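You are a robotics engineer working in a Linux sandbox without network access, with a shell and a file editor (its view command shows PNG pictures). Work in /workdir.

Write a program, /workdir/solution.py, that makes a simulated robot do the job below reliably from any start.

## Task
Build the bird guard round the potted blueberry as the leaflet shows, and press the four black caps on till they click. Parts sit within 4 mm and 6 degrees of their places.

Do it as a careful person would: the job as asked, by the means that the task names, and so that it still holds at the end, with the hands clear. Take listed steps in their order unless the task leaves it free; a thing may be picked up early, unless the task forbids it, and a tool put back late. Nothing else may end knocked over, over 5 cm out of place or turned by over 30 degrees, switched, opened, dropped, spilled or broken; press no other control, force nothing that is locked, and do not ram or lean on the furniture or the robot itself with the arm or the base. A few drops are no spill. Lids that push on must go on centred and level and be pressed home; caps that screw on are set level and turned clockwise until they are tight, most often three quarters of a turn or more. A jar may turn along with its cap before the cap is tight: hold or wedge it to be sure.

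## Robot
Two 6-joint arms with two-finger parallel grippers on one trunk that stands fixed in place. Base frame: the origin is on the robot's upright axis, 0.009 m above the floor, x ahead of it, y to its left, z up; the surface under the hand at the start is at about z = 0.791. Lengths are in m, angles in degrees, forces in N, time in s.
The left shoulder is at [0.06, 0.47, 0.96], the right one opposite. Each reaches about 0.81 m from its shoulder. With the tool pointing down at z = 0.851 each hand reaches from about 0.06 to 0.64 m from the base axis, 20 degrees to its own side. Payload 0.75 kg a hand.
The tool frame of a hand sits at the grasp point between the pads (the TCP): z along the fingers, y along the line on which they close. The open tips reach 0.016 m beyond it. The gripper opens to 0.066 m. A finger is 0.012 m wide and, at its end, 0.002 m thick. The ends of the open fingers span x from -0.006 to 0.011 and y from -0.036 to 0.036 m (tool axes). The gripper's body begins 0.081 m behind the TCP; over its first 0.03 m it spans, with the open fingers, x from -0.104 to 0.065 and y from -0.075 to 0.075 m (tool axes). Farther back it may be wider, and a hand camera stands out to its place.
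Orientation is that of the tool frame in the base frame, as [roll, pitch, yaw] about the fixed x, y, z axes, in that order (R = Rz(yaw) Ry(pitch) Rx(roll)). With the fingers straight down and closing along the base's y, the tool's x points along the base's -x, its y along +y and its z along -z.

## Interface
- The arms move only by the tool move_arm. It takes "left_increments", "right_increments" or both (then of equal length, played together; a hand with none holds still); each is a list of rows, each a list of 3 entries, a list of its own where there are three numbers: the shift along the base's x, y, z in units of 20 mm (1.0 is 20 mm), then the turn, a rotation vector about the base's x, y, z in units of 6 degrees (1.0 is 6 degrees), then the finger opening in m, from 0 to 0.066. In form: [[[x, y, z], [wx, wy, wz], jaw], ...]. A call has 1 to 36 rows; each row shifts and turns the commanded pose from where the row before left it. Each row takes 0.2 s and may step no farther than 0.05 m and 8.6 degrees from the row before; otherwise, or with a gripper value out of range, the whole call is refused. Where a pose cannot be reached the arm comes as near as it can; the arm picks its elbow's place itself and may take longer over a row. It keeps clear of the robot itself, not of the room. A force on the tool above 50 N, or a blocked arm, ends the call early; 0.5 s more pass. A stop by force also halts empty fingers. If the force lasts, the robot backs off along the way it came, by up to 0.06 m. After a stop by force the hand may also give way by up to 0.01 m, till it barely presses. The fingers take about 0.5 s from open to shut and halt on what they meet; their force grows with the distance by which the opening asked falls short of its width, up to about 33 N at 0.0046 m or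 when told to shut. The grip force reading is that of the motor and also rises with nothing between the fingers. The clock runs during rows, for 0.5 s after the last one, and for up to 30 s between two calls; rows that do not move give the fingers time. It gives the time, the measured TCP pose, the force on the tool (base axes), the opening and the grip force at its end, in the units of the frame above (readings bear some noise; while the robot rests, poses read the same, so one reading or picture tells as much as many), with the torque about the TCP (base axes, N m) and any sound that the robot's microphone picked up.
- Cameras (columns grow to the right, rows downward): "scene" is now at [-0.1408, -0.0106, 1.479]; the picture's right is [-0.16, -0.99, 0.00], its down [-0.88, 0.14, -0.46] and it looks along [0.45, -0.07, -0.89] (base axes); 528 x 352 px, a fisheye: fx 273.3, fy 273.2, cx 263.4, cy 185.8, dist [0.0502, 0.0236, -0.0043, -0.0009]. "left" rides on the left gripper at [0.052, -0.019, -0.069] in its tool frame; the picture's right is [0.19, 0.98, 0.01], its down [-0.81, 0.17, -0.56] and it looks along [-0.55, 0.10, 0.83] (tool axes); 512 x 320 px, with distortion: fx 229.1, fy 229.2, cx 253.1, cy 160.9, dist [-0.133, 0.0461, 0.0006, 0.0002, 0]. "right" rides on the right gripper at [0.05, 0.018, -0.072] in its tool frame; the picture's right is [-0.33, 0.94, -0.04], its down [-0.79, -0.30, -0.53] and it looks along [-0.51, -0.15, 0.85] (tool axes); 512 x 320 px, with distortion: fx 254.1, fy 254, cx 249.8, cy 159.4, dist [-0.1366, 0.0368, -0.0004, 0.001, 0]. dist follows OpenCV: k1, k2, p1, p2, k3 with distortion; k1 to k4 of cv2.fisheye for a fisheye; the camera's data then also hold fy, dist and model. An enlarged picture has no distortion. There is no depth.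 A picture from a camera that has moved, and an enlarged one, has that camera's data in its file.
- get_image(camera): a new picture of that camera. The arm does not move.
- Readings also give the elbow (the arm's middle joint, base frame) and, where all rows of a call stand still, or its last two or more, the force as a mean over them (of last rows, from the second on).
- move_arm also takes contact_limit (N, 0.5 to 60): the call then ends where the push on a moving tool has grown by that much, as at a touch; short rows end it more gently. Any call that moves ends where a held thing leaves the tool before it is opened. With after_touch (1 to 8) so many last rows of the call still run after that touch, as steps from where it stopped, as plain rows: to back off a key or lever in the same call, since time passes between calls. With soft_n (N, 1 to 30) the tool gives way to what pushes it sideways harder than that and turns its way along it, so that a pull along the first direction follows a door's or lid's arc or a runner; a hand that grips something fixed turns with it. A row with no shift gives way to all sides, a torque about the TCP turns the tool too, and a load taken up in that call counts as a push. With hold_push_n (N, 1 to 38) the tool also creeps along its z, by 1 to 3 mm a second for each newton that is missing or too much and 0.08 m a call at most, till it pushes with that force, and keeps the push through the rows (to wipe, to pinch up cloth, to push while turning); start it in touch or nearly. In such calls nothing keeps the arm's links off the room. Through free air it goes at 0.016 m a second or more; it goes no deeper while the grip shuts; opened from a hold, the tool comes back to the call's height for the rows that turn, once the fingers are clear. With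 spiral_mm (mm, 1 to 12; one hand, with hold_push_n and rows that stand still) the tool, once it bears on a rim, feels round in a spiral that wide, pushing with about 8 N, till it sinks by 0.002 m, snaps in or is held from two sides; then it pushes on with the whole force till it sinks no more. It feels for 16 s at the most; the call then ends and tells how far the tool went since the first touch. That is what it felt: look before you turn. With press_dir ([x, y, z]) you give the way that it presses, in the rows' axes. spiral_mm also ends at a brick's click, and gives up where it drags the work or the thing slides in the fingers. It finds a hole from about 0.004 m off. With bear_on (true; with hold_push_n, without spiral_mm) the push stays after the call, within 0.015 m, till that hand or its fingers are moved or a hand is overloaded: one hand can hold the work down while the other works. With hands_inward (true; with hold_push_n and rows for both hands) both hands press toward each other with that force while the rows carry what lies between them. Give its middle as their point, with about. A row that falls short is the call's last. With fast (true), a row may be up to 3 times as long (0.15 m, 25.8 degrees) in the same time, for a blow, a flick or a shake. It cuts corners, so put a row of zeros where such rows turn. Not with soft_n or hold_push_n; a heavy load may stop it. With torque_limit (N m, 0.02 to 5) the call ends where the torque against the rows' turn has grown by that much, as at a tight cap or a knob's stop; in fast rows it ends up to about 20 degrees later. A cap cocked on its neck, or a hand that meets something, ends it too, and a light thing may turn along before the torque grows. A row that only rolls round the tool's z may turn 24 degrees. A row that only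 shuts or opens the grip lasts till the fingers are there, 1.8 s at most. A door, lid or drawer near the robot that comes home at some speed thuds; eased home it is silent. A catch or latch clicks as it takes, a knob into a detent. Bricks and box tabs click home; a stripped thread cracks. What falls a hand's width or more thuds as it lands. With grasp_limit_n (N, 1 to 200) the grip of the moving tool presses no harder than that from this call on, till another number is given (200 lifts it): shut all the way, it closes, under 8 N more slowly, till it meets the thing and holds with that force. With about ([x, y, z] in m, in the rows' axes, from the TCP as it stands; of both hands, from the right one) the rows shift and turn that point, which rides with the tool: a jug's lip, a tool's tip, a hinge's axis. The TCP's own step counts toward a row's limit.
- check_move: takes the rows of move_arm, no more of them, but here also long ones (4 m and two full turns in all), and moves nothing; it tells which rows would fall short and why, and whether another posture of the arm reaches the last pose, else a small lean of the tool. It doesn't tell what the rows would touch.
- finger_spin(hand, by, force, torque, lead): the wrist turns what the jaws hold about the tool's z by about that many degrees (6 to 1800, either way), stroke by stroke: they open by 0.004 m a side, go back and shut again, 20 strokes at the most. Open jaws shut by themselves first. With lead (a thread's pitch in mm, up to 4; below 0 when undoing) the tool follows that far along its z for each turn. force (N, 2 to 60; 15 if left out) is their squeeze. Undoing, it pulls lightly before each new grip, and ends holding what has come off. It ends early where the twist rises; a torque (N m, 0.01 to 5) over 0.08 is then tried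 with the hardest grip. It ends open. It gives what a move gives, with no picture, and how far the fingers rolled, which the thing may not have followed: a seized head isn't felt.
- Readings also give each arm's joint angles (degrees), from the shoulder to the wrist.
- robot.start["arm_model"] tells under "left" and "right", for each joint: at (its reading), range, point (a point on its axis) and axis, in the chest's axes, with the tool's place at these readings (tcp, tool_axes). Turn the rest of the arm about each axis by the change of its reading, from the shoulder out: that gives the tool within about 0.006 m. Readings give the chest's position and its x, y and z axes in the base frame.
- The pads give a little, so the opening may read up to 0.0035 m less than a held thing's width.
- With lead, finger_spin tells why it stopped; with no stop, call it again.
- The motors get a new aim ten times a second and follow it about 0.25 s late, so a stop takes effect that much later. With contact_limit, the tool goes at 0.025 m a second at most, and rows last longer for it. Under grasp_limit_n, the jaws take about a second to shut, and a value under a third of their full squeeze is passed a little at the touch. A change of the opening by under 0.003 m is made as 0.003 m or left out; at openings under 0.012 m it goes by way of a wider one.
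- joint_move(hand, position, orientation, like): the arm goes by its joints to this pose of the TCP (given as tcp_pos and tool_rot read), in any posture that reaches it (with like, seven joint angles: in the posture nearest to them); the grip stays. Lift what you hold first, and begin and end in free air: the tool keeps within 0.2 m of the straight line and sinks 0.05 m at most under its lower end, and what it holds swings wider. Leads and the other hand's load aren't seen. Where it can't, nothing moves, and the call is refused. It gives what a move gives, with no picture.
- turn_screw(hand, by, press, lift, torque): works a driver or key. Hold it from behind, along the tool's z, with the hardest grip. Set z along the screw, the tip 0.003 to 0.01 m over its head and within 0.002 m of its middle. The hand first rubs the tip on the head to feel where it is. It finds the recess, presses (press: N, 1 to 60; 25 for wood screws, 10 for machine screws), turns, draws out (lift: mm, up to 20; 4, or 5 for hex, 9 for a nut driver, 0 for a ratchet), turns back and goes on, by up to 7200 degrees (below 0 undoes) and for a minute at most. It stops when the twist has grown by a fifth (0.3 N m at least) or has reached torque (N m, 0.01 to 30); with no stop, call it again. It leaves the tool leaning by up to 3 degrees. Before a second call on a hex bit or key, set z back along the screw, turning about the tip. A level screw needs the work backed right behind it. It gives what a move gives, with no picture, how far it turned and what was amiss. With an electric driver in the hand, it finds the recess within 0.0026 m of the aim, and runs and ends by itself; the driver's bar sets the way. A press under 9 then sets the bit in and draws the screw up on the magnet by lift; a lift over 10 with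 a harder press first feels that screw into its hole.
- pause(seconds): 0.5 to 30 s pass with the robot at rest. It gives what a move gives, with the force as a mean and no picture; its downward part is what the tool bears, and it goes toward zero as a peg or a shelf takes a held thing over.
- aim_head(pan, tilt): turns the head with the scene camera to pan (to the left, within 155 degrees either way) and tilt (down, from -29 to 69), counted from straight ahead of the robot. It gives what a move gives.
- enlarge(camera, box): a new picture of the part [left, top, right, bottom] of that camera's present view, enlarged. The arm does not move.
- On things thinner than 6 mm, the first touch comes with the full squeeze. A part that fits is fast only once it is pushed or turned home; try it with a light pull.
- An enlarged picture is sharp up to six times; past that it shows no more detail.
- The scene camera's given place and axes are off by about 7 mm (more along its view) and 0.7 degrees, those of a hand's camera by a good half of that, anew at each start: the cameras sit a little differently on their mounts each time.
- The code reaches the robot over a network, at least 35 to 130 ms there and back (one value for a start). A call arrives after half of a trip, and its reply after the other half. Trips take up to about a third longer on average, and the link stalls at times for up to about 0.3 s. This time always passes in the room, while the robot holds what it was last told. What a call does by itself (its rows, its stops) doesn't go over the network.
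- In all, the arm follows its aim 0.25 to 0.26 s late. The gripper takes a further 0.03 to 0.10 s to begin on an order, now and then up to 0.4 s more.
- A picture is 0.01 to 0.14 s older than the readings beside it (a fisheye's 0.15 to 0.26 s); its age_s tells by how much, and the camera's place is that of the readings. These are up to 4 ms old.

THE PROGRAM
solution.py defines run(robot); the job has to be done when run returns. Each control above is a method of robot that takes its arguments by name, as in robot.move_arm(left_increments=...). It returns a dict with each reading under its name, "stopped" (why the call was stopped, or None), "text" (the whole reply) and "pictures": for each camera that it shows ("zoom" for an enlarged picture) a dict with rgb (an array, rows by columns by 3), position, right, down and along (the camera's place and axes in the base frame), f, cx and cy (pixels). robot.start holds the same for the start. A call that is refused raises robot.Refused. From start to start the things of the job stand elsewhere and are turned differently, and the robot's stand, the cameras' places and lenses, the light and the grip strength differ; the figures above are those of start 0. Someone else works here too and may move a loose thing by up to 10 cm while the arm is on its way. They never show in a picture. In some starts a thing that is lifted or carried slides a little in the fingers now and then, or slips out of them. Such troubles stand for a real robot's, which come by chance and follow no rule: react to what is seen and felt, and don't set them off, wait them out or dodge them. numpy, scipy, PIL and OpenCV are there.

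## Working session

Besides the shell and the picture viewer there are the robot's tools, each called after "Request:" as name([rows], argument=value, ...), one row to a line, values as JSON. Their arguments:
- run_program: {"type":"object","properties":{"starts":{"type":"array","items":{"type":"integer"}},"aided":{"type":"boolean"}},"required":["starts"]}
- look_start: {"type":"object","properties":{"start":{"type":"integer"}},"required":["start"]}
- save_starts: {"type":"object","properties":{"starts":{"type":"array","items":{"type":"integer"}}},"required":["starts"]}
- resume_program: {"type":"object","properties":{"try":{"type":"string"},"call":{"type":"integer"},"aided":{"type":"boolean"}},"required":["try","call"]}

Start 0 reads:
t: 0.0
left_tcp_pos: [0.2655, 0.7706, 1.0902]
left_tool_rot: [-178.7, -1.1, -179.8]
left_wrist_force: [0.4, 0.3, -0.6]
left_moment: [0.0, -0.04, 0.02]
left_gripper_width: 0.066
left_gripper_force: 0.1
left_joint angles: [-55.5, 2.4, 0.0, 81.4, -0.2, 98.0, -55.4]
left_elbow: [0.1009, 0.5289, 1.2569]
right_tcp_pos: [0.2819, -0.0605, 1.0494]
right_tool_rot: [-179.2, -0.5, -179.7]
right_wrist_force: [-0.1, -0.1, 0.3]
right_moment: [-0.01, -0.02, 0.03]
right_gripper_width: 0.066
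right_gripper_force: 0.0
right_joint angles: [61.5, 22.8, 0.0, 60.4, 0.1, 97.8, 61.2]
right_elbow: [0.1418, -0.3198, 1.2131]
chest position: [-0.0001, 0.0, 0.96]
chest axes: [[1.0, 0.0, 0.0], [0.0, 1.0, 0.0], [0.0, 0.0, 1.0]]
head pan, tilt: [-9.1, 62.8]
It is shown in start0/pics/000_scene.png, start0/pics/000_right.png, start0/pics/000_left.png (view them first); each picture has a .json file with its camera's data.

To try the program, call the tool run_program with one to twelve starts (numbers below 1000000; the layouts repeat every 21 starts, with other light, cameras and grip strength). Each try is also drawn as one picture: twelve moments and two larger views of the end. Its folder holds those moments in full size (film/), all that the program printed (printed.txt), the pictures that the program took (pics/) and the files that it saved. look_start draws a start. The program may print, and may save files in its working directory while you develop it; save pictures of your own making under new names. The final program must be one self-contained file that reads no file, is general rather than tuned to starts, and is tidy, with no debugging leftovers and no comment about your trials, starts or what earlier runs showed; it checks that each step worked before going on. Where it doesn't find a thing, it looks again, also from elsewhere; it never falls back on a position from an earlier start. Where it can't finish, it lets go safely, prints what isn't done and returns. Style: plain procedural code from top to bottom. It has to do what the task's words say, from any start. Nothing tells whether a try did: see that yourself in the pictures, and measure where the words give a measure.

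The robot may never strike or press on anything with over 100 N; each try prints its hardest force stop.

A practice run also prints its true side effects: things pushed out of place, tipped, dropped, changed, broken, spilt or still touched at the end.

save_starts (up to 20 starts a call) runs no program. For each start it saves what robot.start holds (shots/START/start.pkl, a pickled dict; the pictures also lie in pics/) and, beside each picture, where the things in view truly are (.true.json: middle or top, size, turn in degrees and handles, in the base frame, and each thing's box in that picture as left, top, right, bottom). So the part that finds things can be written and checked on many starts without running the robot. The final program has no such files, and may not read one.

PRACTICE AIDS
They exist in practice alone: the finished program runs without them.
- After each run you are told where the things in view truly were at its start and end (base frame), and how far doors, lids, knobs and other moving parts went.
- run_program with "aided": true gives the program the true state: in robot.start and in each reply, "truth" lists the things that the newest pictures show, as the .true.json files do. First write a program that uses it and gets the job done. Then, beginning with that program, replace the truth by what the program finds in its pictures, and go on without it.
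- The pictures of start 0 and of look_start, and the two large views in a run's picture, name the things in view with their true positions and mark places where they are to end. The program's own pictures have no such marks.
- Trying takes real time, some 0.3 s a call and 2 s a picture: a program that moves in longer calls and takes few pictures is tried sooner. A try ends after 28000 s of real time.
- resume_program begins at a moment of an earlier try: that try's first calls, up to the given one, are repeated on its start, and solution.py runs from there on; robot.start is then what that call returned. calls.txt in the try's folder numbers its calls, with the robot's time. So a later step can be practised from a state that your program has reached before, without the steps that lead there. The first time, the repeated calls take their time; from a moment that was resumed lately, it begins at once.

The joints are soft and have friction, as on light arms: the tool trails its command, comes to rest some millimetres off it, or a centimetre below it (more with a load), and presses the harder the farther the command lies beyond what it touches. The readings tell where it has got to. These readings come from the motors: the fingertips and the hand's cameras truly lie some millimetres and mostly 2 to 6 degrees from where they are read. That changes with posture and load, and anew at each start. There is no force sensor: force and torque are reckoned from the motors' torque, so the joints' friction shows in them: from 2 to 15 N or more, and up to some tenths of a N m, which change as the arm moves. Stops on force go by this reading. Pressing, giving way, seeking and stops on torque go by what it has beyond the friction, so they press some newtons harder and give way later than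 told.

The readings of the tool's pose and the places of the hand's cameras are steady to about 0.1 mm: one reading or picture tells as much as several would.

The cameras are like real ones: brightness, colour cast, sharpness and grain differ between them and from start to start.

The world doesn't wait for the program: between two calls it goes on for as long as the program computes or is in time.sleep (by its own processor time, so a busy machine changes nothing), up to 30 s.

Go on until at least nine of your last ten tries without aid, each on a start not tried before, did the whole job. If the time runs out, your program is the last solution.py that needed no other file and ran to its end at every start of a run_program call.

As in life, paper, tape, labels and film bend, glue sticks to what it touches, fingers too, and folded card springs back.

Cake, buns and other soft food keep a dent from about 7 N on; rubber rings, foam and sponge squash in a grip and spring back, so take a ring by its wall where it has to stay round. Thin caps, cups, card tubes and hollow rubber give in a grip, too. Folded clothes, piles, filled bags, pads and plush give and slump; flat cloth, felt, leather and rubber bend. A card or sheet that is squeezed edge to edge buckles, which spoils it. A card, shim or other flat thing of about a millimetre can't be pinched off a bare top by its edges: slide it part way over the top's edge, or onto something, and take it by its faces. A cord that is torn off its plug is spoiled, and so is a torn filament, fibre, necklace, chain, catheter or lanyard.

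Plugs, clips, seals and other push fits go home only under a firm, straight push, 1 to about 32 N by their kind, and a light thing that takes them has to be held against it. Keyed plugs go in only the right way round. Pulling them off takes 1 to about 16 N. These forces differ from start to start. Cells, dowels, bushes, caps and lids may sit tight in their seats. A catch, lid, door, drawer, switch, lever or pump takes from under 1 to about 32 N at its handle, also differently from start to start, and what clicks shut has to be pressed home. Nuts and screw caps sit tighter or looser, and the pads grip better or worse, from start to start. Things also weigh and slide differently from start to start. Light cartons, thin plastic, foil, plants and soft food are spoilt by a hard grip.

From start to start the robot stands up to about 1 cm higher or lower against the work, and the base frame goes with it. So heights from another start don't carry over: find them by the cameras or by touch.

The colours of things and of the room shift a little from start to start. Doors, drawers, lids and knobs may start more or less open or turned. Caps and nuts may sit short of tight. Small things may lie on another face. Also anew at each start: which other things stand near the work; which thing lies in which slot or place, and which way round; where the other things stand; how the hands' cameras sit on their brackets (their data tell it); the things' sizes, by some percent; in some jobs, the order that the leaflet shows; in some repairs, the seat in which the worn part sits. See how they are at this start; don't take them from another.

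```bash
cd /workdir && ls -laR . | head -60 && cat start0/pics/*.json
```

```text
.:
total 16
drwxr-xr-x  4 agent agent 4096 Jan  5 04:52 .
drwxr-xr-x 22 root  root  4096 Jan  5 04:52 ..
drwxr-xr-x  2 agent agent 4096 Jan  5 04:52 pics
drwxr-xr-x  3 agent agent 4096 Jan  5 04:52 start0

./pics:
total 8
drwxr-xr-x 2 agent agent 4096 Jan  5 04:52 .
drwxr-xr-x 4 agent agent 4096 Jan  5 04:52 ..

./start0:
total 12
drwxr-xr-x 3 agent agent 4096 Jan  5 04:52 .
drwxr-xr-x 4 agent agent 4096 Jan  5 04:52 ..
drwxr-xr-x 2 agent agent 4096 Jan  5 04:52 pics

./start0/pics:
total 732
drwxr-xr-x 2 agent agent   4096 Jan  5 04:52 .
drwxr-xr-x 3 agent agent   4096 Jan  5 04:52 ..
-rw-r--r-- 1 agent agent    275 Jan  1  1970 000_left.json
-rw-r--r-- 1 agent agent 196525 Jan  1  1970 000_left.png
-rw-r--r-- 1 agent agent    278 Jan  1  1970 000_right.json
-rw-r--r-- 1 agent agent 261890 Jan  1  1970 000_right.png
-rw-r--r-- 1 agent agent    277 Jan  1  1970 000_scene.json
-rw-r--r-- 1 agent agent 267737 Jan  1  1970 000_scene.png
{"position": [0.2164, 0.7538, 1.1597], "right": [-0.1949, 0.9803, -0.0323], "down": [0.821, 0.1811, 0.5414], "along": [0.5366, 0.0789, -0.8401], "f": 229.1, "cx": 253.1, "cy": 160.9, "fy": 229.2, "dist": [-0.133, 0.0461, 0.0006, 0.0002, 0], "model": "radial", "age_s": 0.088}{"position": [0.2321, -0.0423, 1.1205], "right": [0.3257, 0.9452, 0.0208], "down": [0.8003, -0.2874, 0.5261], "along": [0.5033, -0.1548, -0.8501], "f": 254.1, "cx": 249.8, "cy": 159.4, "fy": 254.0, "dist": [-0.1366, 0.0368, -0.0004, 0.001, 0], "model": "radial", "age_s": 0.115}{"position": [-0.1408, -0.0106, 1.479], "right": [-0.1582, -0.9874, 0.0], "down": [-0.8786, 0.1408, -0.4564], "along": [0.4506, -0.0722, -0.8898], "f": 273.3, "cx": 263.4, "cy": 185.8, "fy": 273.2, "dist": [0.0502, 0.0236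, -0.0043, -0.0009], "model": "fisheye", "age_s": 0.229}
```

View /workdir/start0/pics/000_scene.png

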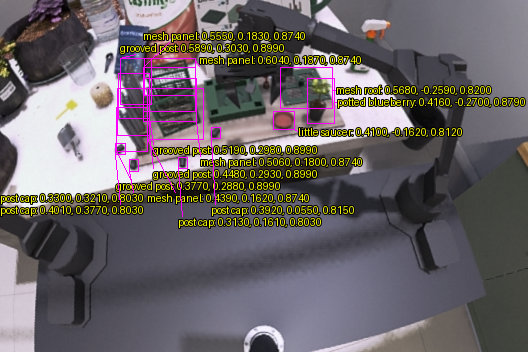

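View /workdir/start0/pics/000_right.png

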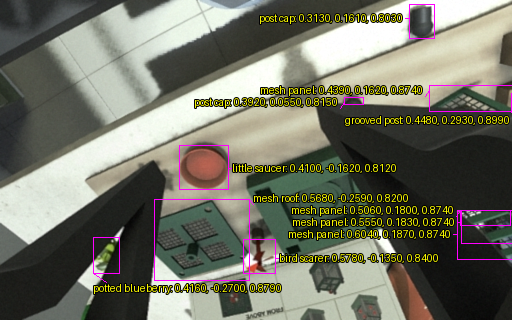

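View /workdir/start0/pics/000_left.png

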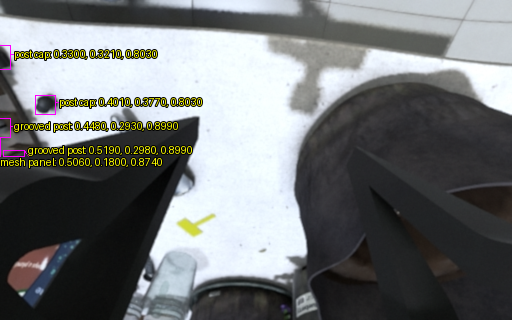

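Request:
save_starts(starts=[0,1,2,3,4,5,6,7,8,9,10,11,12,13,14,15,16,17,18,19])

```text
shots/0: start.pkl, pics/000_scene.true.json, pics/000_right.true.json, pics/000_left.true.json
shots/1: start.pkl, pics/000_scene.true.json, pics/000_right.true.json, pics/000_left.true.json
shots/2: start.pkl, pics/000_scene.true.json, pics/000_right.true.json, pics/000_left.true.json
shots/3: start.pkl, pics/000_scene.true.json, pics/000_right.true.json, pics/000_left.true.json
shots/4: start.pkl, pics/000_scene.true.json, pics/000_right.true.json, pics/000_left.true.json
shots/5: start.pkl, pics/000_scene.true.json, pics/000_right.true.json, pics/000_left.true.json
shots/6: start.pkl, pics/000_scene.true.json, pics/000_right.true.json, pics/000_left.true.json
shots/7: start.pkl, pics/000_scene.true.json, pics/000_right.true.json, pics/000_left.true.json
start 8: the simulator could not run this start; take another
shots/9: start.pkl, pics/000_scene.true.json, pics/000_right.true.json, pics/000_left.true.json
start 10: the simulator could not run this start; take another
start 11: the simulator could not run this start; take another
shots/12: start.pkl, pics/000_scene.true.json, pics/000_right.true.json, pics/000_left.true.json
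shots/13: start.pkl, pics/000_scene.true.json, pics/000_right.true.json, pics/000_left.true.json
shots/14: start.pkl, pics/000_scene.true.json, pics/000_right.true.json, pics/000_left.true.json
shots/15: start.pkl, pics/000_scene.true.json, pics/000_right.true.json, pics/000_left.true.json
shots/16: start.pkl, pics/000_scene.true.json, pics/000_right.true.json, pics/000_left.true.json
start 17: the simulator could not run this start; take another
shots/18: start.pkl, pics/000_scene.true.json, pics/000_right.true.json, pics/000_left.true.json
shots/19: start.pkl, pics/000_scene.true.json, pics/000_right.true.json, pics/000_left.true.json
```

Request:
look_start(start=1)

```text
t: 0.0
left_tcp_pos: [0.3624, 0.2987, 1.1035]
left_tool_rot: [179.5, -0.7, 179.9]
left_wrist_force: [-0.1, -0.1, -0.1]
left_moment: [-0.02, 0.0, -0.01]
left_gripper_width: 0.0661
left_gripper_force: 0.1
left_joint angles: [29.6, -1.1, 0.0, 83.1, 0.0, 98.9, 29.5]
left_elbow: [0.107, 0.4441, 1.261]
right_tcp_pos: [0.3477, -0.0544, 1.0322]
right_tool_rot: [-179.2, -0.6, -179.6]
right_wrist_force: [-0.7, -1.0, 0.3]
right_moment: [0.04, -0.03, 0.03]
right_gripper_width: 0.0661
right_gripper_force: 0.0
right_joint angles: [55.3, 33.1, 0.0, 46.6, 0.1, 101.2, 54.9]
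right_elbow: [0.1821, -0.2939, 1.179]
chest position: [0.0001, 0.0002, 0.9601]
chest axes: [[1.0, -0.0001, 0.0], [0.0001, 1.0, 0.0], [0.0, 0.0, 1.0]]
head pan, tilt: [20.1, 29.4]
pictures: runs/002_start1/pics/000_scene.png, runs/002_start1/pics/000_right.png, runs/002_start1/pics/000_left.png
```

```bash
cd /workdir && cat shots/0/pics/000_scene.true.json; echo; cat shots/0/pics/000_right.true.json; echo; python3 -c "
import pickle
d=pickle.load(open('shots/0/start.pkl','rb'))
for k,v in d.items():
    if k!='pictures': print(k,':',v)
print({k:{kk:(vv if kk!='rgb' else vv.shape) for kk,vv in v.items()} for k,v in d['pictures'].items()})
"; nproc; free -g; python3 -c "import cv2,scipy,numpy;print(cv2.__version__,scipy.__version__,numpy.__version__)"; pip list 2>/dev/null
```

```text
{"time_s": 0.0, "things": [{"name": "grooved post", "centre": [0.589, 0.303, 0.899], "size": [0.023, 0.023, 0.191], "yaw": 94.0, "tilt": 0, "foot_top_z": [0.803, 0.994], "box": [120, 58, 151, 104]}, {"name": "mesh panel", "centre": [0.604, 0.187, 0.874], "size": [0.129, 0.004, 0.142], "yaw": -86.0, "tilt": 2, "foot_top_z": [0.803, 0.945], "box": [144, 58, 195, 95]}, {"name": "grooved post", "centre": [0.519, 0.298, 0.899], "size": [0.023, 0.023, 0.191], "yaw": 94.0, "tilt": 0, "foot_top_z": [0.803, 0.994], "box": [118, 73, 149, 118]}, {"name": "mesh panel", "centre": [0.555, 0.183, 0.874], "size": [0.129, 0.004, 0.142], "yaw": -86.0, "tilt": 2, "foot_top_z": [0.803, 0.945], "box": [143, 67, 195, 111]}, {"name": "grooved post", "centre": [0.448, 0.293, 0.899], "size": [0.023, 0.023, 0.191], "yaw": 94.0, "tilt": 0, "foot_top_z": [0.803, 0.994], "box": [117, 88, 149, 135]}, {"name": "mesh panel", "centre": [0.506, 0.18, 0.874], "size": [0.129, 0.004, 0.142], "yaw": -86.0, "tilt": 2, "foot_top_z":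 [0.803, 0.945], "box": [143, 78, 196, 121]}, {"name": "grooved post", "centre": [0.377, 0.288, 0.899], "size": [0.023, 0.023, 0.191], "yaw": 94.0, "tilt": 0, "foot_top_z": [0.803, 0.994], "box": [116, 107, 147, 151]}, {"name": "mesh panel", "centre": [0.439, 0.162, 0.874], "size": [0.129, 0.004, 0.142], "yaw": -73.0, "tilt": 3, "foot_top_z": [0.803, 0.945], "box": [147, 88, 203, 139]}, {"name": "little saucer", "centre": [0.41, -0.162, 0.812], "size": [0.069, 0.067, 0.018], "yaw": -86.0, "tilt": 0, "foot_top_z": [0.803, 0.821], "box": [273, 111, 294, 129]}, {"name": "potted blueberry", "centre": [0.416, -0.27, 0.879], "size": [0.064, 0.067, 0.151], "yaw": -86.0, "tilt": 0, "foot_top_z": [0.803, 0.954], "box": [307, 78, 334, 123]}, {"name": "mesh roof", "centre": [0.568, -0.259, 0.82], "size": [0.17, 0.17, 0.032], "yaw": -86.0, "tilt": 0, "foot_top_z": [0.803, 0.836], "box": [280, 67, 332, 108]}, {"name": "bird scarer", "centre": [0.578, -0.135, 0.84], "size": [0.051, 0.051, 0.074], "yaw": -86.0, "tilt": 0, "foot_top_z": [0.803, 0.877]}, {"name": "post cap", "centre": [0.392, 0.055, 0.815], "size": [0.026, 0.026, 0.032], "yaw": -99.0, "tilt": 84, "foot_top_z": [0.799, 0.832], "box": [211, 127, 220, 138]}, {"name": "post cap", "centre": [0.33, 0.321, 0.803], "size": [0.026, 0.026, 0.032], "yaw": -54.0, "tilt": 84, "foot_top_z": [0.786, 0.82], "box": [129, 159, 138, 171]}, {"name": "post cap", "centre": [0.401, 0.377, 0.803], "size": [0.026, 0.026, 0.032], "yaw": -105.0, "tilt": 84, "foot_top_z": [0.786, 0.82], "box": [115, 143, 125, 154]}, {"name": "post cap", "centre": [0.313, 0.161, 0.803], "size": [0.026, 0.026, 0.032], "yaw": -124.0, "tilt": 84, "foot_top_z": [0.786, 0.82], "box": [178, 157, 187, 168]}]}
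{"time_s": 0.0, "things": [{"name": "grooved post", "centre": [0.589, 0.303, 0.899], "size": [0.023, 0.023, 0.191], "yaw": 94.0, "tilt": 0, "foot_top_z": [0.803, 0.994]}, {"name": "mesh panel", "centre": [0.604, 0.187, 0.874], "size": [0.129, 0.004, 0.142], "yaw": -86.0, "tilt": 2, "foot_top_z": [0.803, 0.945], "box": [457, 210, 515, 259]}, {"name": "grooved post", "centre": [0.519, 0.298, 0.899], "size": [0.023, 0.023, 0.191], "yaw": 94.0, "tilt": 0, "foot_top_z": [0.803, 0.994]}, {"name": "mesh panel", "centre": [0.555, 0.183, 0.874], "size": [0.129, 0.004, 0.142], "yaw": -86.0, "tilt": 2, "foot_top_z": [0.803, 0.945], "box": [461, 210, 515, 243]}, {"name": "grooved post", "centre": [0.448, 0.293, 0.899], "size": [0.023, 0.023, 0.191], "yaw": 94.0, "tilt": 0, "foot_top_z": [0.803, 0.994], "box": [511, 93, 515, 110]}, {"name": "mesh panel", "centre": [0.506, 0.18, 0.874], "size": [0.129, 0.004, 0.142], "yaw": -86.0, "tilt": 2, "foot_top_z": [0.803, 0.945], "box": [460, 210, 510, 225]}, {"name": "grooved post", "centre": [0.377, 0.288, 0.899], "size": [0.023, 0.023, 0.191], "yaw": 94.0, "tilt": 0, "foot_top_z": [0.803, 0.994]}, {"name": "mesh panel", "centre": [0.439, 0.162, 0.874], "size": [0.129, 0.004, 0.142], "yaw": -73.0, "tilt": 3, "foot_top_z": [0.803, 0.945], "box": [429, 85, 515, 111]}, {"name": "little saucer", "centre": [0.41, -0.162, 0.812], "size": [0.069, 0.067, 0.018], "yaw": -86.0, "tilt": 0, "foot_top_z": [0.803, 0.821], "box": [179, 145, 228, 189]}, {"name": "potted blueberry", "centre": [0.416, -0.27, 0.879], "size": [0.064, 0.067, 0.151], "yaw": -86.0, "tilt": 0, "foot_top_z": [0.803, 0.954], "box": [93, 237, 119, 273]}, {"name": "mesh roof", "centre": [0.568, -0.259, 0.82], "size": [0.17, 0.17, 0.032], "yaw": -86.0, "tilt": 0, "foot_top_z": [0.803, 0.836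], "box": [154, 199, 249, 280]}, {"name": "bird scarer", "centre": [0.578, -0.135, 0.84], "size": [0.051, 0.051, 0.074], "yaw": -86.0, "tilt": 0, "foot_top_z": [0.803, 0.877], "box": [243, 239, 275, 273]}, {"name": "post cap", "centre": [0.392, 0.055, 0.815], "size": [0.026, 0.026, 0.032], "yaw": -99.0, "tilt": 84, "foot_top_z": [0.799, 0.832], "box": [344, 97, 363, 104]}, {"name": "post cap", "centre": [0.33, 0.321, 0.803], "size": [0.026, 0.026, 0.032], "yaw": -54.0, "tilt": 84, "foot_top_z": [0.786, 0.82]}, {"name": "post cap", "centre": [0.401, 0.377, 0.803], "size": [0.026, 0.026, 0.032], "yaw": -105.0, "tilt": 84, "foot_top_z": [0.786, 0.82]}, {"name": "post cap", "centre": [0.313, 0.161, 0.803], "size": [0.026, 0.026, 0.032], "yaw": -124.0, "tilt": 84, "foot_top_z": [0.786, 0.82], "box": [409, 4, 434, 38]}]}
stopped : None
text : t: 0.0
left_tcp_pos: [0.2655, 0.7706, 1.0902]
left_tool_rot: [-178.7, -1.1, -179.8]
left_wrist_force: [0.4, 0.3, -0.6]
left_moment: [0.0, -0.04, 0.02]
left_gripper_width: 0.066
left_gripper_force: 0.1
left_joint angles: [-55.5, 2.4, 0.0, 81.4, -0.2, 98.0, -55.4]
left_elbow: [0.1009, 0.5289, 1.2569]
right_tcp_pos: [0.2819, -0.0605, 1.0494]
right_tool_rot: [-179.2, -0.5, -179.7]
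right_wrist_force: [-0.1, -0.1, 0.3]
right_moment: [-0.01, -0.02, 0.03]
right_gripper_width: 0.066
right_gripper_force: 0.0
right_joint angles: [61.5, 22.8, 0.0, 60.4, 0.1, 97.8, 61.2]
right_elbow: [0.1418, -0.3198, 1.2131]
chest position: [-0.0001, 0.0, 0.96]
chest axes: [[1.0, 0.0, 0.0], [0.0, 1.0, 0.0], [0.0, 0.0, 1.0]]
head pan, tilt: [-9.1, 62.8]
t : 0.0
left_tcp_pos : [0.2655, 0.7706, 1.0902]
left_tool_rot : [-178.7, -1.1, -179.8]
left_wrist_force : [0.4, 0.3, -0.6]
left_moment : [0.0, -0.04, 0.02]
left_gripper_width : 0.066
left_gripper_force : 0.1
left_joint angles : [-55.5, 2.4, 0.0, 81.4, -0.2, 98.0, -55.4]
left_elbow : [0.1009, 0.5289, 1.2569]
right_tcp_pos : [0.2819, -0.0605, 1.0494]
right_tool_rot : [-179.2, -0.5, -179.7]
right_wrist_force : [-0.1, -0.1, 0.3]
right_moment : [-0.01, -0.02, 0.03]
right_gripper_width : 0.066
right_gripper_force : 0.0
right_joint angles : [61.5, 22.8, 0.0, 60.4, 0.1, 97.8, 61.2]
right_elbow : [0.1418, -0.3198, 1.2131]
chest position : [-0.0001, 0.0, 0.96]
chest axes : [[1.0, 0.0, 0.0], [0.0, 1.0, 0.0], [0.0, 0.0, 1.0]]
head pan, tilt : [-9.1, 62.8]
arm_model : {'left': {'at': [-55.53, 2.37, 0.01, 81.36, -0.18, 97.98, -55.4], 'range': [[-175.0, 175.0], [-104.0, 70.0], [0.0, 0.0], [2.0, 178.0], [-175.0, 175.0], [-105.0, 126.0], [-175.0, 175.0]], 'point': [[0.06, 0.47, -0.0481], [0.06, 0.47, 0.0], [0.06, 0.47, 0.0], [0.1007, 0.5293, 0.2973], [0.2132, 0.6932, 0.3191], [0.2695, 0.7751, 0.33], [0.2674, 0.7727, 0.2253]], 'axis': [[0.0, 0.0, -1.0], [-0.8244, 0.566, 0.0], [0.0, 0.0, 0.0], [-0.8244, 0.566, 0.0], [-0.5626, -0.8195, -0.1092], [-0.8246, 0.5657, 0.0032], [0.0195, 0.0229, 0.9995]], 'slides': [False, False, False, False, False, False, False], 'tcp': [0.2657, 0.7706, 0.1304], 'tool_axes': [[-0.9998, -0.0032, 0.0188], [-0.0036, 0.9997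, -0.0228], [-0.0187, -0.0229, -0.9996]]}, 'right': {'at': [61.52, 22.8, 0.0, 60.36, 0.07, 97.81, 61.15], 'range': [[-175.0, 175.0], [-104.0, 70.0], [0.0, 0.0], [2.0, 178.0], [-175.0, 175.0], [-105.0, 126.0], [-175.0, 175.0]], 'point': [[0.06, -0.47, -0.048], [0.06, -0.47, 0.0], [0.06, -0.47, 0.0], [0.1416, -0.3195, 0.2535], [0.2363, -0.145, 0.2773], [0.2837, -0.0577, 0.2892], [0.2827, -0.0592, 0.1845]], 'axis': [[0.0, 0.0, 1.0], [-0.879, 0.4769, 0.0], [0.0, 0.0, 0.0], [-0.879, 0.4769, 0.0], [0.4735, 0.8727, 0.1191], [-0.8791, 0.4767, 0.0012], [-0.0092, -0.0144, -0.9999]], 'slides': [False, False, False, False, False, False, False], 'tcp': [0.2819, -0.0606, 0.0895], 'tool_axes': [[-0.9999, -0.0057, 0.0084], [-0.0058, 0.9999, -0.0143], [-0.0084, -0.0144, -0.9999]]}}
{'scene': {'position': array([-0.1408, -0.0106,  1.479 ]), 'right': array([-0.1582, -0.9874,  0.    ]), 'down': array([-0.8786,  0.1408, -0.4564]), 'along': array([ 0.4506, -0.0722, -0.8898]), 'f': 273.3, 'cx': 263.4, 'cy': 185.8, 'fy': 273.2, 'dist': array([ 0.0502,  0.0236, -0.0043, -0.0009]), 'model': 'fisheye', 'age_s': 0.229, 'rgb': (352, 528, 3)}, 'right': {'position': array([ 0.2321, -0.0423,  1.1205]), 'right': array([0.3257, 0.9452, 0.0208]), 'down': array([ 0.8003, -0.2874,  0.5261]), 'along': array([ 0.5033, -0.1548, -0.8501]), 'f': 254.1, 'cx': 249.8, 'cy': 159.4, 'fy': 254.0, 'dist': array([-0.1366,  0.0368, -0.0004,  0.001 ,  0.    ]), 'model': 'radial', 'age_s': 0.115, 'rgb': (320, 512, 3)}, 'left': {'position': array([0.2164, 0.7538, 1.1597]), 'right': array([-0.1949,  0.9803, -0.0323]), 'down': array([0.821 , 0.1811, 0.5414]), 'along': array([ 0.5366,  0.0789, -0.8401]), 'f': 229.1, 'cx': 253.1, 'cy': 160.9, 'fy': 229.2, 'dist': array([-0.133 ,  0.0461,  0.0006,  0.0002,  0.    ]), 'model': 'radial',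 'age_s': 0.088, 'rgb': (320, 512, 3)}}
2
               total        used        free      shared  buff/cache   available
Mem:               3           0           3           0           0           3
Swap:              0           0           0
4.12.0 1.16.1 2.3.5
```

```bash
cd /workdir && mkdir -p v && python3 -c "
import cv2,numpy as np,os
S=[s for s in range(20) if os.path.exists(f'shots/{s}/start.pkl')]
ims=[]
for s in S:
    im=cv2.imread(f'shots/{s}/pics/000_scene.png'); cv2.putText(im,str(s),(5,25),0,1,(0,255,255),2); ims.append(im)
for k in range(2):
    I=ims[k*8:k*8+8]+[ims[0]*0]
    cv2.imwrite(f'v/scenes{k}.png',np.vstack([np.hstack(I[i*3:i*3+3]) for i in range(3)]))
"
```

```text
(no output)
```

View /workdir/v/scenes0.png

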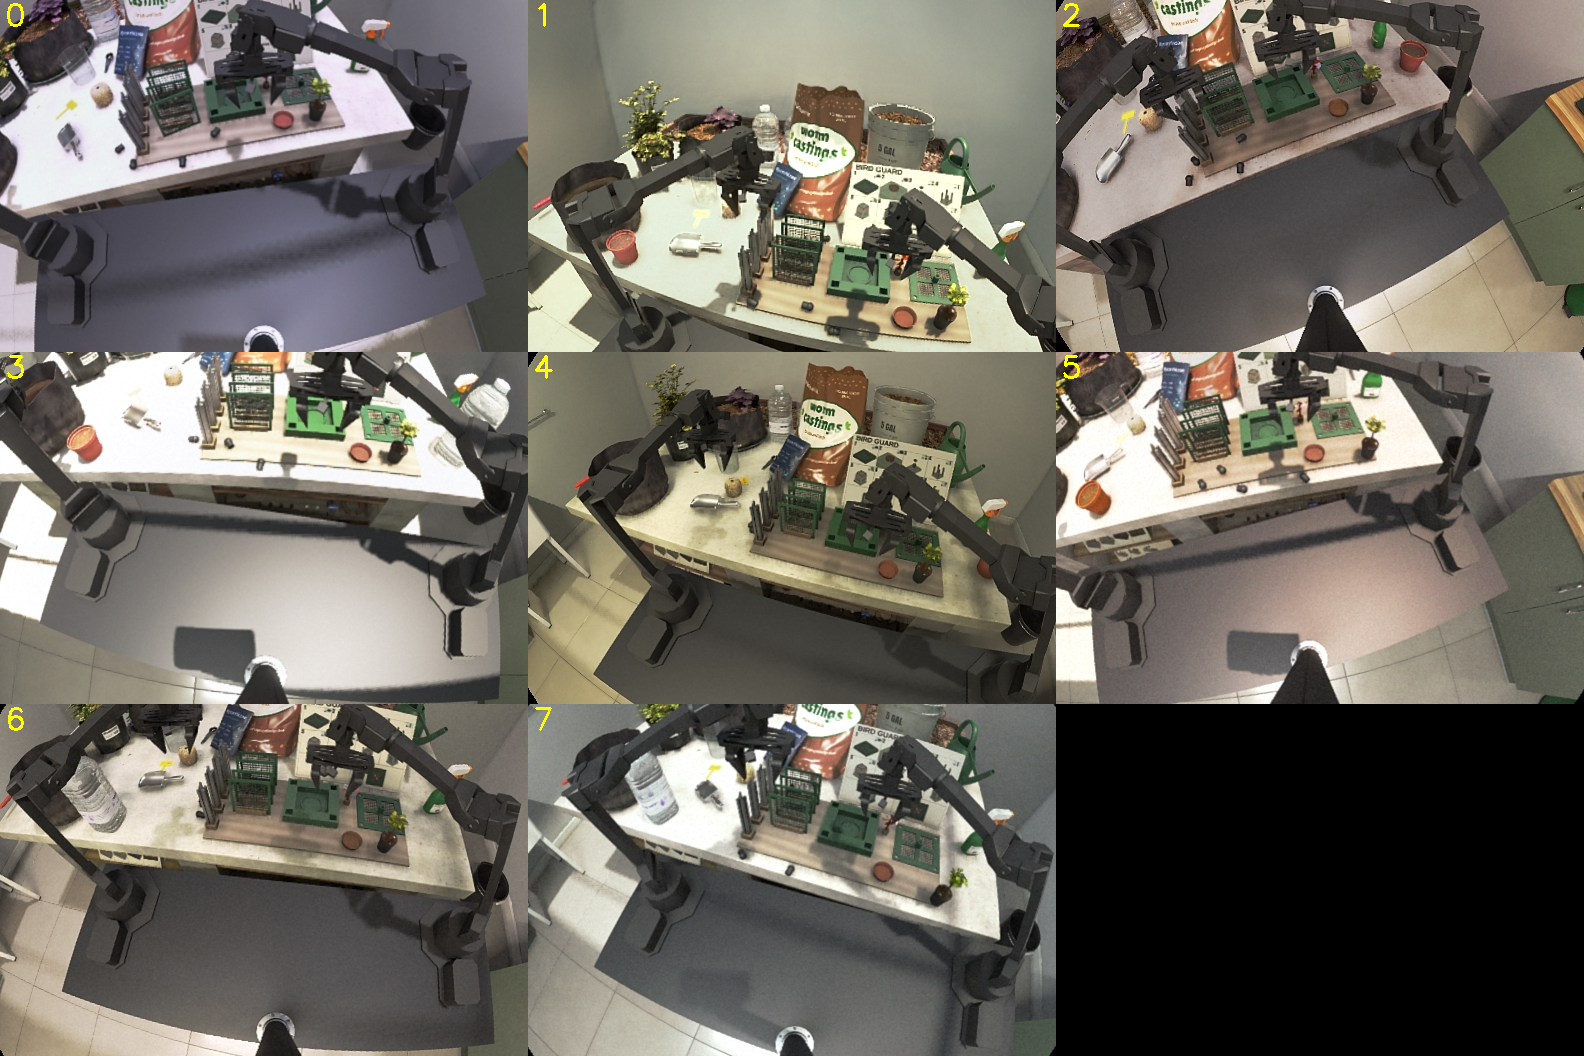

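View /workdir/v/scenes1.png

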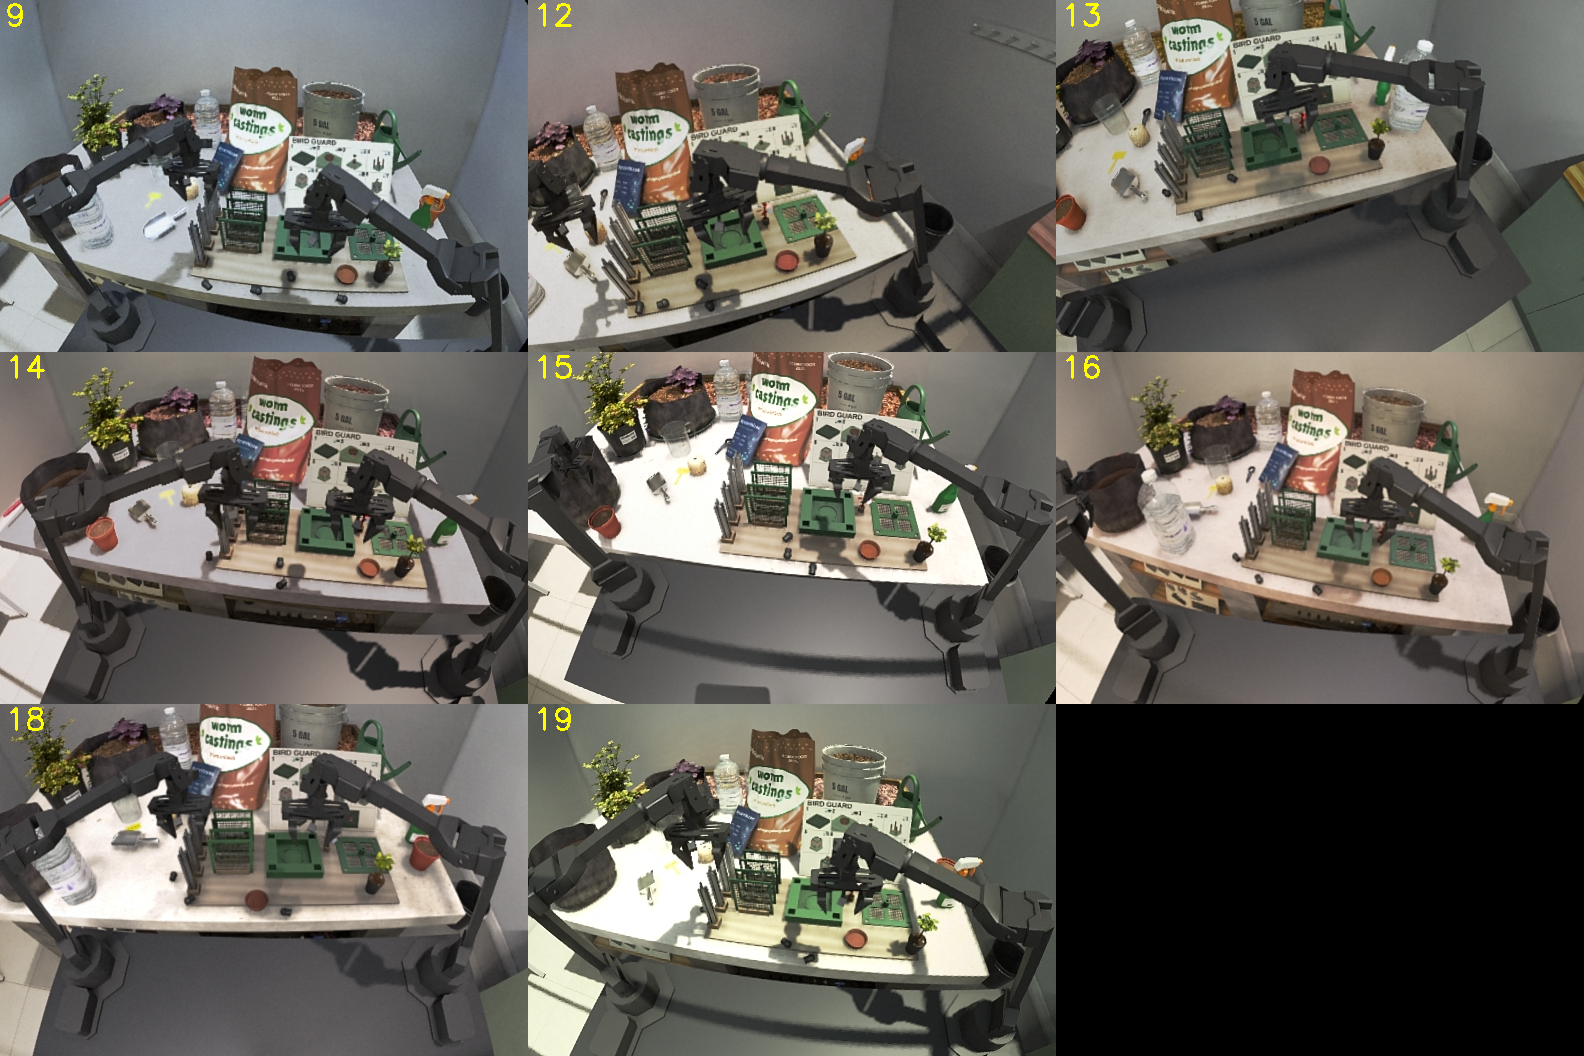

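```bash
cd /workdir && python3 -c "
import json,os
for s in range(20):
    if not os.path.exists(f'shots/{s}/start.pkl'): continue
    T={}
    for c in ['scene','right','left']:
        for t in json.load(open(f'shots/{s}/pics/000_{c}.true.json'))['things']:
            T[(t['name'],tuple(t.get('centre',t.get('top'))))]=t
    print('---',s)
    for k in sorted(T):
        t=T[k]; print('  ',k[0],k[1],t['size'],t['yaw'],t['tilt'],{a:b for a,b in t.items() if a not in ('name','centre','size','yaw','tilt','box','foot_top_z')} or '')
" | head -150
cat > solution.py <<'EOF'
import numpy as np, pickle
def run(robot):
    s=robot.start
    print(s.get('truth'))
    L=np.array(s['left_tcp_pos']);R=np.array(s['right_tcp_pos'])
    dl=np.array([0.3,0.62,1.15])-L; dr=np.array([0.3,-0.55,1.15])-R
    n=20
    r=robot.move_arm(left_increments=[[[0,0,dl[2]/4/.02],[0,0,0],0.066]]*4+[[[dl[0]/n/.02,dl[1]/n/.02,0],[0,0,0],0.066]]*n,right_increments=[[[0,0,dr[2]/4/.02],[0,0,0],0.066]]*4+[[[dr[0]/n/.02,dr[1]/n/.02,0],[0,0,0],0.066]]*n)
    print(r['text']); print(r.keys()); print(r['pictures'].keys())
    r=robot.aim_head(pan=0,tilt=42)
    print(r['text']); print(r['pictures'].keys())
    r=robot.get_image(camera='scene')
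    print(r['text'])
    for box in ([260,80,400,173],[250,150,338,209],[150,130,260,230],[300,150,400,230]):
        r=robot.enlarge(camera='scene',box=box)
        print(r['text']); print({k:(v if k!='rgb' else v.shape) for k,v in r['pictures']['zoom'].items()})
    print(r.get('truth'))
EOF
```

```text
--- 0
   bird scarer (0.578, -0.135, 0.84) [0.051, 0.051, 0.074] -86.0 0 
   grooved post (0.377, 0.288, 0.899) [0.023, 0.023, 0.191] 94.0 0 
   grooved post (0.448, 0.293, 0.899) [0.023, 0.023, 0.191] 94.0 0 
   grooved post (0.519, 0.298, 0.899) [0.023, 0.023, 0.191] 94.0 0 
   grooved post (0.589, 0.303, 0.899) [0.023, 0.023, 0.191] 94.0 0 
   little saucer (0.41, -0.162, 0.812) [0.069, 0.067, 0.018] -86.0 0 
   mesh panel (0.439, 0.162, 0.874) [0.129, 0.004, 0.142] -73.0 3 
   mesh panel (0.506, 0.18, 0.874) [0.129, 0.004, 0.142] -86.0 2 
   mesh panel (0.555, 0.183, 0.874) [0.129, 0.004, 0.142] -86.0 2 
   mesh panel (0.604, 0.187, 0.874) [0.129, 0.004, 0.142] -86.0 2 
   mesh roof (0.568, -0.259, 0.82) [0.17, 0.17, 0.032] -86.0 0 
   post cap (0.313, 0.161, 0.803) [0.026, 0.026, 0.032] -124.0 84 
   post cap (0.33, 0.321, 0.803) [0.026, 0.026, 0.032] -54.0 84 
   post cap (0.392, 0.055, 0.815) [0.026, 0.026, 0.032] -99.0 84 
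   post cap (0.401, 0.377, 0.803) [0.026, 0.026, 0.032] -105.0 84 
   potted blueberry (0.416, -0.27, 0.879) [0.064, 0.067, 0.151] -86.0 0 
--- 1
   bird scarer (0.55, -0.12, 0.848) [0.053, 0.053, 0.076] -85.0 0 
   grooved post (0.338, 0.316, 0.908) [0.023, 0.023, 0.197] 95.0 0 
   grooved post (0.411, 0.321, 0.908) [0.023, 0.023, 0.197] 95.0 0 
   grooved post (0.484, 0.327, 0.908) [0.023, 0.023, 0.197] 95.0 0 
   grooved post (0.557, 0.333, 0.908) [0.023, 0.023, 0.197] -179.0 0 
   guard board (0.466, 0.001, 0.814) [0.694, 0.313, 0.034] -85.0 0 
   little saucer (0.376, -0.149, 0.819) [0.071, 0.07, 0.018] -85.0 0 
   mesh panel (0.422, 0.201, 0.883) [0.134, 0.004, 0.147] -85.0 2 
   mesh panel (0.469, 0.205, 0.883) [0.134, 0.004, 0.147] -85.0 1 
   mesh panel (0.523, 0.209, 0.883) [0.134, 0.004, 0.147] -85.0 2 
   mesh panel (0.57, 0.213, 0.883) [0.134, 0.004, 0.147] -85.0 1 
   mesh roof (0.54, -0.248, 0.826) [0.176, 0.176, 0.033] -85.0 0 
   post cap (0.289, 0.04, 0.809) [0.026, 0.026, 0.033] -142.0 84 
   post cap (0.297, 0.286, 0.822) [0.026, 0.026, 0.033] -160.0 84 
   post cap (0.339, 0.129, 0.822) [0.026, 0.026, 0.033] 147.0 84 
   potted blueberry (0.383, -0.26, 0.887) [0.066, 0.069, 0.156] -85.0 0 
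--- 2
   bird scarer (0.486, -0.256, 0.848) [0.052, 0.052, 0.075] -89.0 0 
   grooved post (0.308, 0.184, 0.908) [0.023, 0.023, 0.194] -2.0 0 
   grooved post (0.379, 0.185, 0.908) [0.023, 0.023, 0.194] 91.0 0 
   grooved post (0.451, 0.186, 0.908) [0.023, 0.023, 0.194] -90.0 0 
   grooved post (0.523, 0.187, 0.908) [0.023, 0.023, 0.194] 91.0 0 
   little saucer (0.314, -0.273, 0.82) [0.07, 0.068, 0.018] -89.0 0 
   mesh panel (0.383, 0.067, 0.883) [0.131, 0.004, 0.144] -89.0 2 
   mesh panel (0.432, 0.067, 0.883) [0.131, 0.004, 0.144] -89.0 2 
   mesh panel (0.482, 0.068, 0.883) [0.131, 0.004, 0.144] -89.0 2 
   mesh panel (0.532, 0.069, 0.883) [0.131, 0.004, 0.144] -89.0 2 
   mesh roof (0.469, -0.381, 0.827) [0.173, 0.173, 0.033] -89.0 0 
   post cap (0.239, 0.088, 0.811) [0.026, 0.026, 0.033] -121.0 83 
   post cap (0.265, 0.258, 0.811) [0.026, 0.026, 0.033] -99.0 84 
   post cap (0.321, 0.223, 0.811) [0.026, 0.026, 0.033] -47.0 84 
   post cap (0.331, 0.056, 0.823) [0.026, 0.026, 0.033] 40.0 84 
   potted blueberry (0.314, -0.383, 0.887) [0.065, 0.068, 0.153] -89.0 0 
--- 3
   bird scarer (0.607, -0.154, 0.841) [0.052, 0.052, 0.076] -85.0 0 
   grooved post (0.392, 0.276, 0.901) [0.023, 0.023, 0.196] 95.0 0 
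   grooved post (0.465, 0.283, 0.901) [0.023, 0.023, 0.196] 95.0 0 
   grooved post (0.537, 0.29, 0.901) [0.023, 0.023, 0.196] 95.0 0 
   grooved post (0.61, 0.296, 0.901) [0.023, 0.023, 0.196] 95.0 0 
   little saucer (0.435, -0.185, 0.812) [0.071, 0.069, 0.018] -85.0 0 
   mesh panel (0.477, 0.163, 0.876) [0.133, 0.004, 0.146] -85.0 2 
   mesh panel (0.528, 0.168, 0.876) [0.133, 0.004, 0.146] -85.0 2 
   mesh panel (0.578, 0.172, 0.876) [0.133, 0.004, 0.146] -85.0 2 
   mesh panel (0.628, 0.185, 0.876) [0.133, 0.004, 0.146] -85.0 2 
   mesh roof (0.599, -0.282, 0.82) [0.175, 0.175, 0.033] -85.0 0 
   post cap (0.34, 0.107, 0.808) [0.026, 0.026, 0.033] -148.0 61 
   post cap (0.398, 0.214, 0.816) [0.026, 0.026, 0.033] 158.0 84 
   post cap (0.411, 0.334, 0.803) [0.026, 0.026, 0.033] 152.0 84 
   potted blueberry (0.443, -0.295, 0.881) [0.066, 0.068, 0.155] -85.0 0 
   sown clay pot (0.333, 0.706, 0.836) [0.108, 0.105, 0.091] 31.0 0 
--- 4
   bird scarer (0.56, -0.097, 0.852) [0.051, 0.051, 0.074] -90.0 0 
   grooved post (0.388, 0.339, 0.91) [0.023, 0.023, 0.191] 90.0 0 
   grooved post (0.459, 0.34, 0.91) [0.023, 0.023, 0.191] -86.0 0 
   grooved post (0.53, 0.34, 0.91) [0.023, 0.023, 0.191] 90.0 0 
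   grooved post (0.601, 0.34, 0.91) [0.023, 0.023, 0.191] 90.0 0 
   guard base (0.527, 0.025, 0.831) [0.182, 0.182, 0.032] -90.0 0 
   guard board (0.489, 0.025, 0.819) [0.672, 0.303, 0.033] -90.0 0 
   little saucer (0.39, -0.113, 0.824) [0.069, 0.067, 0.018] -90.0 0 
   mesh panel (0.457, 0.222, 0.886) [0.13, 0.004, 0.142] -90.0 1 
   mesh panel (0.506, 0.222, 0.886) [0.13, 0.004, 0.142] -90.0 1 
   mesh panel (0.555, 0.223, 0.886) [0.13, 0.004, 0.142] -90.0 1 
   mesh panel (0.604, 0.223, 0.886) [0.13, 0.004, 0.142] -90.0 1 
   mesh roof (0.542, -0.221, 0.831) [0.17, 0.17, 0.032] -90.0 0 
   post cap (0.43, 0.387, 0.814) [0.026, 0.026, 0.032] 175.0 84 
   post cap (0.456, 0.407, 0.814) [0.026, 0.026, 0.032] -64.0 84 
   potted blueberry (0.389, -0.221, 0.89) [0.064, 0.067, 0.151] -90.0 0 
--- 5
   bird scarer (0.549, -0.192, 0.857) [0.053, 0.053, 0.076] -95.0 0 
   grooved post (0.413, 0.271, 0.918) [0.023, 0.023, 0.197] -97.0 0 
   grooved post (0.485, 0.265, 0.918) [0.023, 0.023, 0.197] 85.0 0 
   grooved post (0.558, 0.258, 0.918) [0.023, 0.023, 0.197] 85.0 0 
   grooved post (0.631, 0.252, 0.918) [0.023, 0.023, 0.197] 173.0 0 
   little saucer (0.373, -0.192, 0.828) [0.071, 0.069, 0.018] -95.0 0 
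   mesh panel (0.476, 0.144, 0.892) [0.133, 0.004, 0.146] -95.0 2 
   mesh panel (0.527, 0.14, 0.892) [0.133, 0.004, 0.146] -95.0 2 
   mesh panel (0.577, 0.136, 0.892) [0.133, 0.004, 0.146] -95.0 2 
   mesh panel (0.625, 0.132, 0.892) [0.133, 0.004, 0.146] -95.0 0 
   mesh roof (0.519, -0.317, 0.836) [0.175, 0.175, 0.033] -95.0 0 
   post cap (0.296, -0.136, 0.819) [0.026, 0.026, 0.033] -108.0 84 
   post cap (0.313, 0.062, 0.819) [0.026, 0.026, 0.033] 146.0 84 
   post cap (0.365, 0.186, 0.832) [0.026, 0.026, 0.033] 83.0 84 
   post cap (0.402, 0.116, 0.832) [0.026, 0.026, 0.033] -29.0 84 
   potted blueberry (0.327, -0.363, 0.897) [0.066, 0.069, 0.155] -128.0 0 
--- 6
   bird scarer (0.521, -0.166, 0.852) [0.051, 0.051, 0.074] -92.0 0 
   grooved post (0.365, 0.276, 0.91) [0.023, 0.023, 0.191] -2.0 0 
   grooved post (0.436, 0.274, 0.91) [0.023, 0.023, 0.191] 88.0 0 
   grooved post (0.507, 0.272, 0.91) [0.023, 0.023, 0.191] 88.0 0 
   grooved post (0.578, 0.269, 0.91) [0.023, 0.023, 0.191] 88.0 0 
   guard base (0.492, -0.042, 0.831) [0.181, 0.181, 0.032] -92.0 0 
   little saucer (0.351, -0.174, 0.824) [0.069, 0.067, 0.018] -92.0 0 
   mesh panel (0.434, 0.157, 0.886) [0.129, 0.004, 0.142] -92.0 2 
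   mesh panel (0.48, 0.155, 0.886) [0.129, 0.004, 0.142] -92.0 0 
   mesh panel (0.532, 0.154, 0.886) [0.129, 0.004, 0.142] -92.0 2 
   mesh panel (0.579, 0.152, 0.886) [0.129, 0.004, 0.142] -92.0 0 
   mesh roof (0.498, -0.288, 0.831) [0.17, 0.17, 0.032] -92.0 0 
   post cap (0.409, 0.333, 0.815) [0.026, 0.026, 0.032] 174.0 84 
   post cap (0.468, 0.344, 0.815) [0.026, 0.026, 0.032] 140.0 84 
   post cap (0.631, 0.299, 0.815) [0.026, 0.026, 0.032] -133.0 84 
   potted blueberry (0.346, -0.282, 0.89) [0.064, 0.067, 0.151] -92.0 0 
--- 7
   bird scarer (0.506, -0.121, 0.847) [0.052, 0.052, 0.075] -92.0 0 
   grooved post (0.351, 0.333, 0.907) [0.023, 0.023, 0.196] 88.0 0 
   grooved post (0.423, 0.33, 0.907) [0.023, 0.023, 0.196] 91.0 0 
   grooved post (0.496, 0.327, 0.907) [0.023, 0.023, 0.196] -92.0 0 
   grooved post (0.568, 0.324, 0.907) [0.023, 0.023, 0.196] 88.0 0 
   little saucer (0.332, -0.128, 0.818) [0.071, 0.069, 0.018] -92.0 0 
   mesh panel (0.417, 0.21, 0.882) [0.133, 0.004, 0.145] -92.0 0 
   mesh panel (0.468, 0.208, 0.882) [0.133, 0.004, 0.145] -92.0 0 
   mesh panel (0.518, 0.206, 0.882) [0.133, 0.004, 0.145] -92.0 0 
   mesh panel (0.568, 0.204, 0.882) [0.133, 0.004, 0.145] -92.0 0 
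   mesh roof (0.482, -0.246, 0.825) [0.174, 0.174, 0.033] -92.0 0 
   post cap (0.258, 0.156, 0.809) [0.026, 0.026, 0.033] -135.0 83 
   post cap (0.268, 0.322, 0.809) [0.026, 0.026, 0.033] 108.0 84 
   post cap (0.629, 0.269, 0.809) [0.026, 0.026, 0.033] -69.0 84 
   post cap (0.694, 0.191, 0.809) [0.026, 0.026, 0.033] -91.0 84 
   potted blueberry (0.288, -0.318, 0.886) [0.065, 0.068, 0.154] 113.0 0 
--- 9
   bird scarer (0.557, -0.109, 0.854) [0.052, 0.052, 0.076] -86.0 0 
   grooved post (0.349, 0.325, 0.914) [0.023, 0.023, 0.196] 94.0 0 
   grooved post (0.422, 0.331, 0.914) [0.023, 0.023, 0.196] 94.0 0 
   grooved post (0.494, 0.336, 0.914) [0.023, 0.023, 0.196] 94.0 0 
   grooved post (0.567, 0.342, 0.914) [0.023, 0.023, 0.196] 97.0 0 
   little saucer (0.383, -0.137, 0.825) [0.071, 0.069, 0.018] -86.0 0 
   mesh panel (0.428, 0.21, 0.889) [0.133, 0.004, 0.146] -86.0 1 
   mesh panel (0.478, 0.214, 0.889) [0.133, 0.004, 0.146] -86.0 1 
   mesh panel (0.528, 0.218, 0.889) [0.133, 0.004, 0.146] -86.0 1 
   mesh panel (0.579, 0.222, 0.889) [0.133, 0.004, 0.146] -86.0 1 
   mesh roof (0.547, -0.236, 0.833) [0.175, 0.175, 0.033] -86.0 0 
   post cap (0.272, 0.282, 0.816) [0.026, 0.026, 0.033] 161.0 84 
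   post cap (0.288, 0.129, 0.816) [0.026, 0.026, 0.033] 141.0 84 Exception ignored on flushing sys.stdout:
BrokenPipeError: [Errno 32] Broken pipe
```

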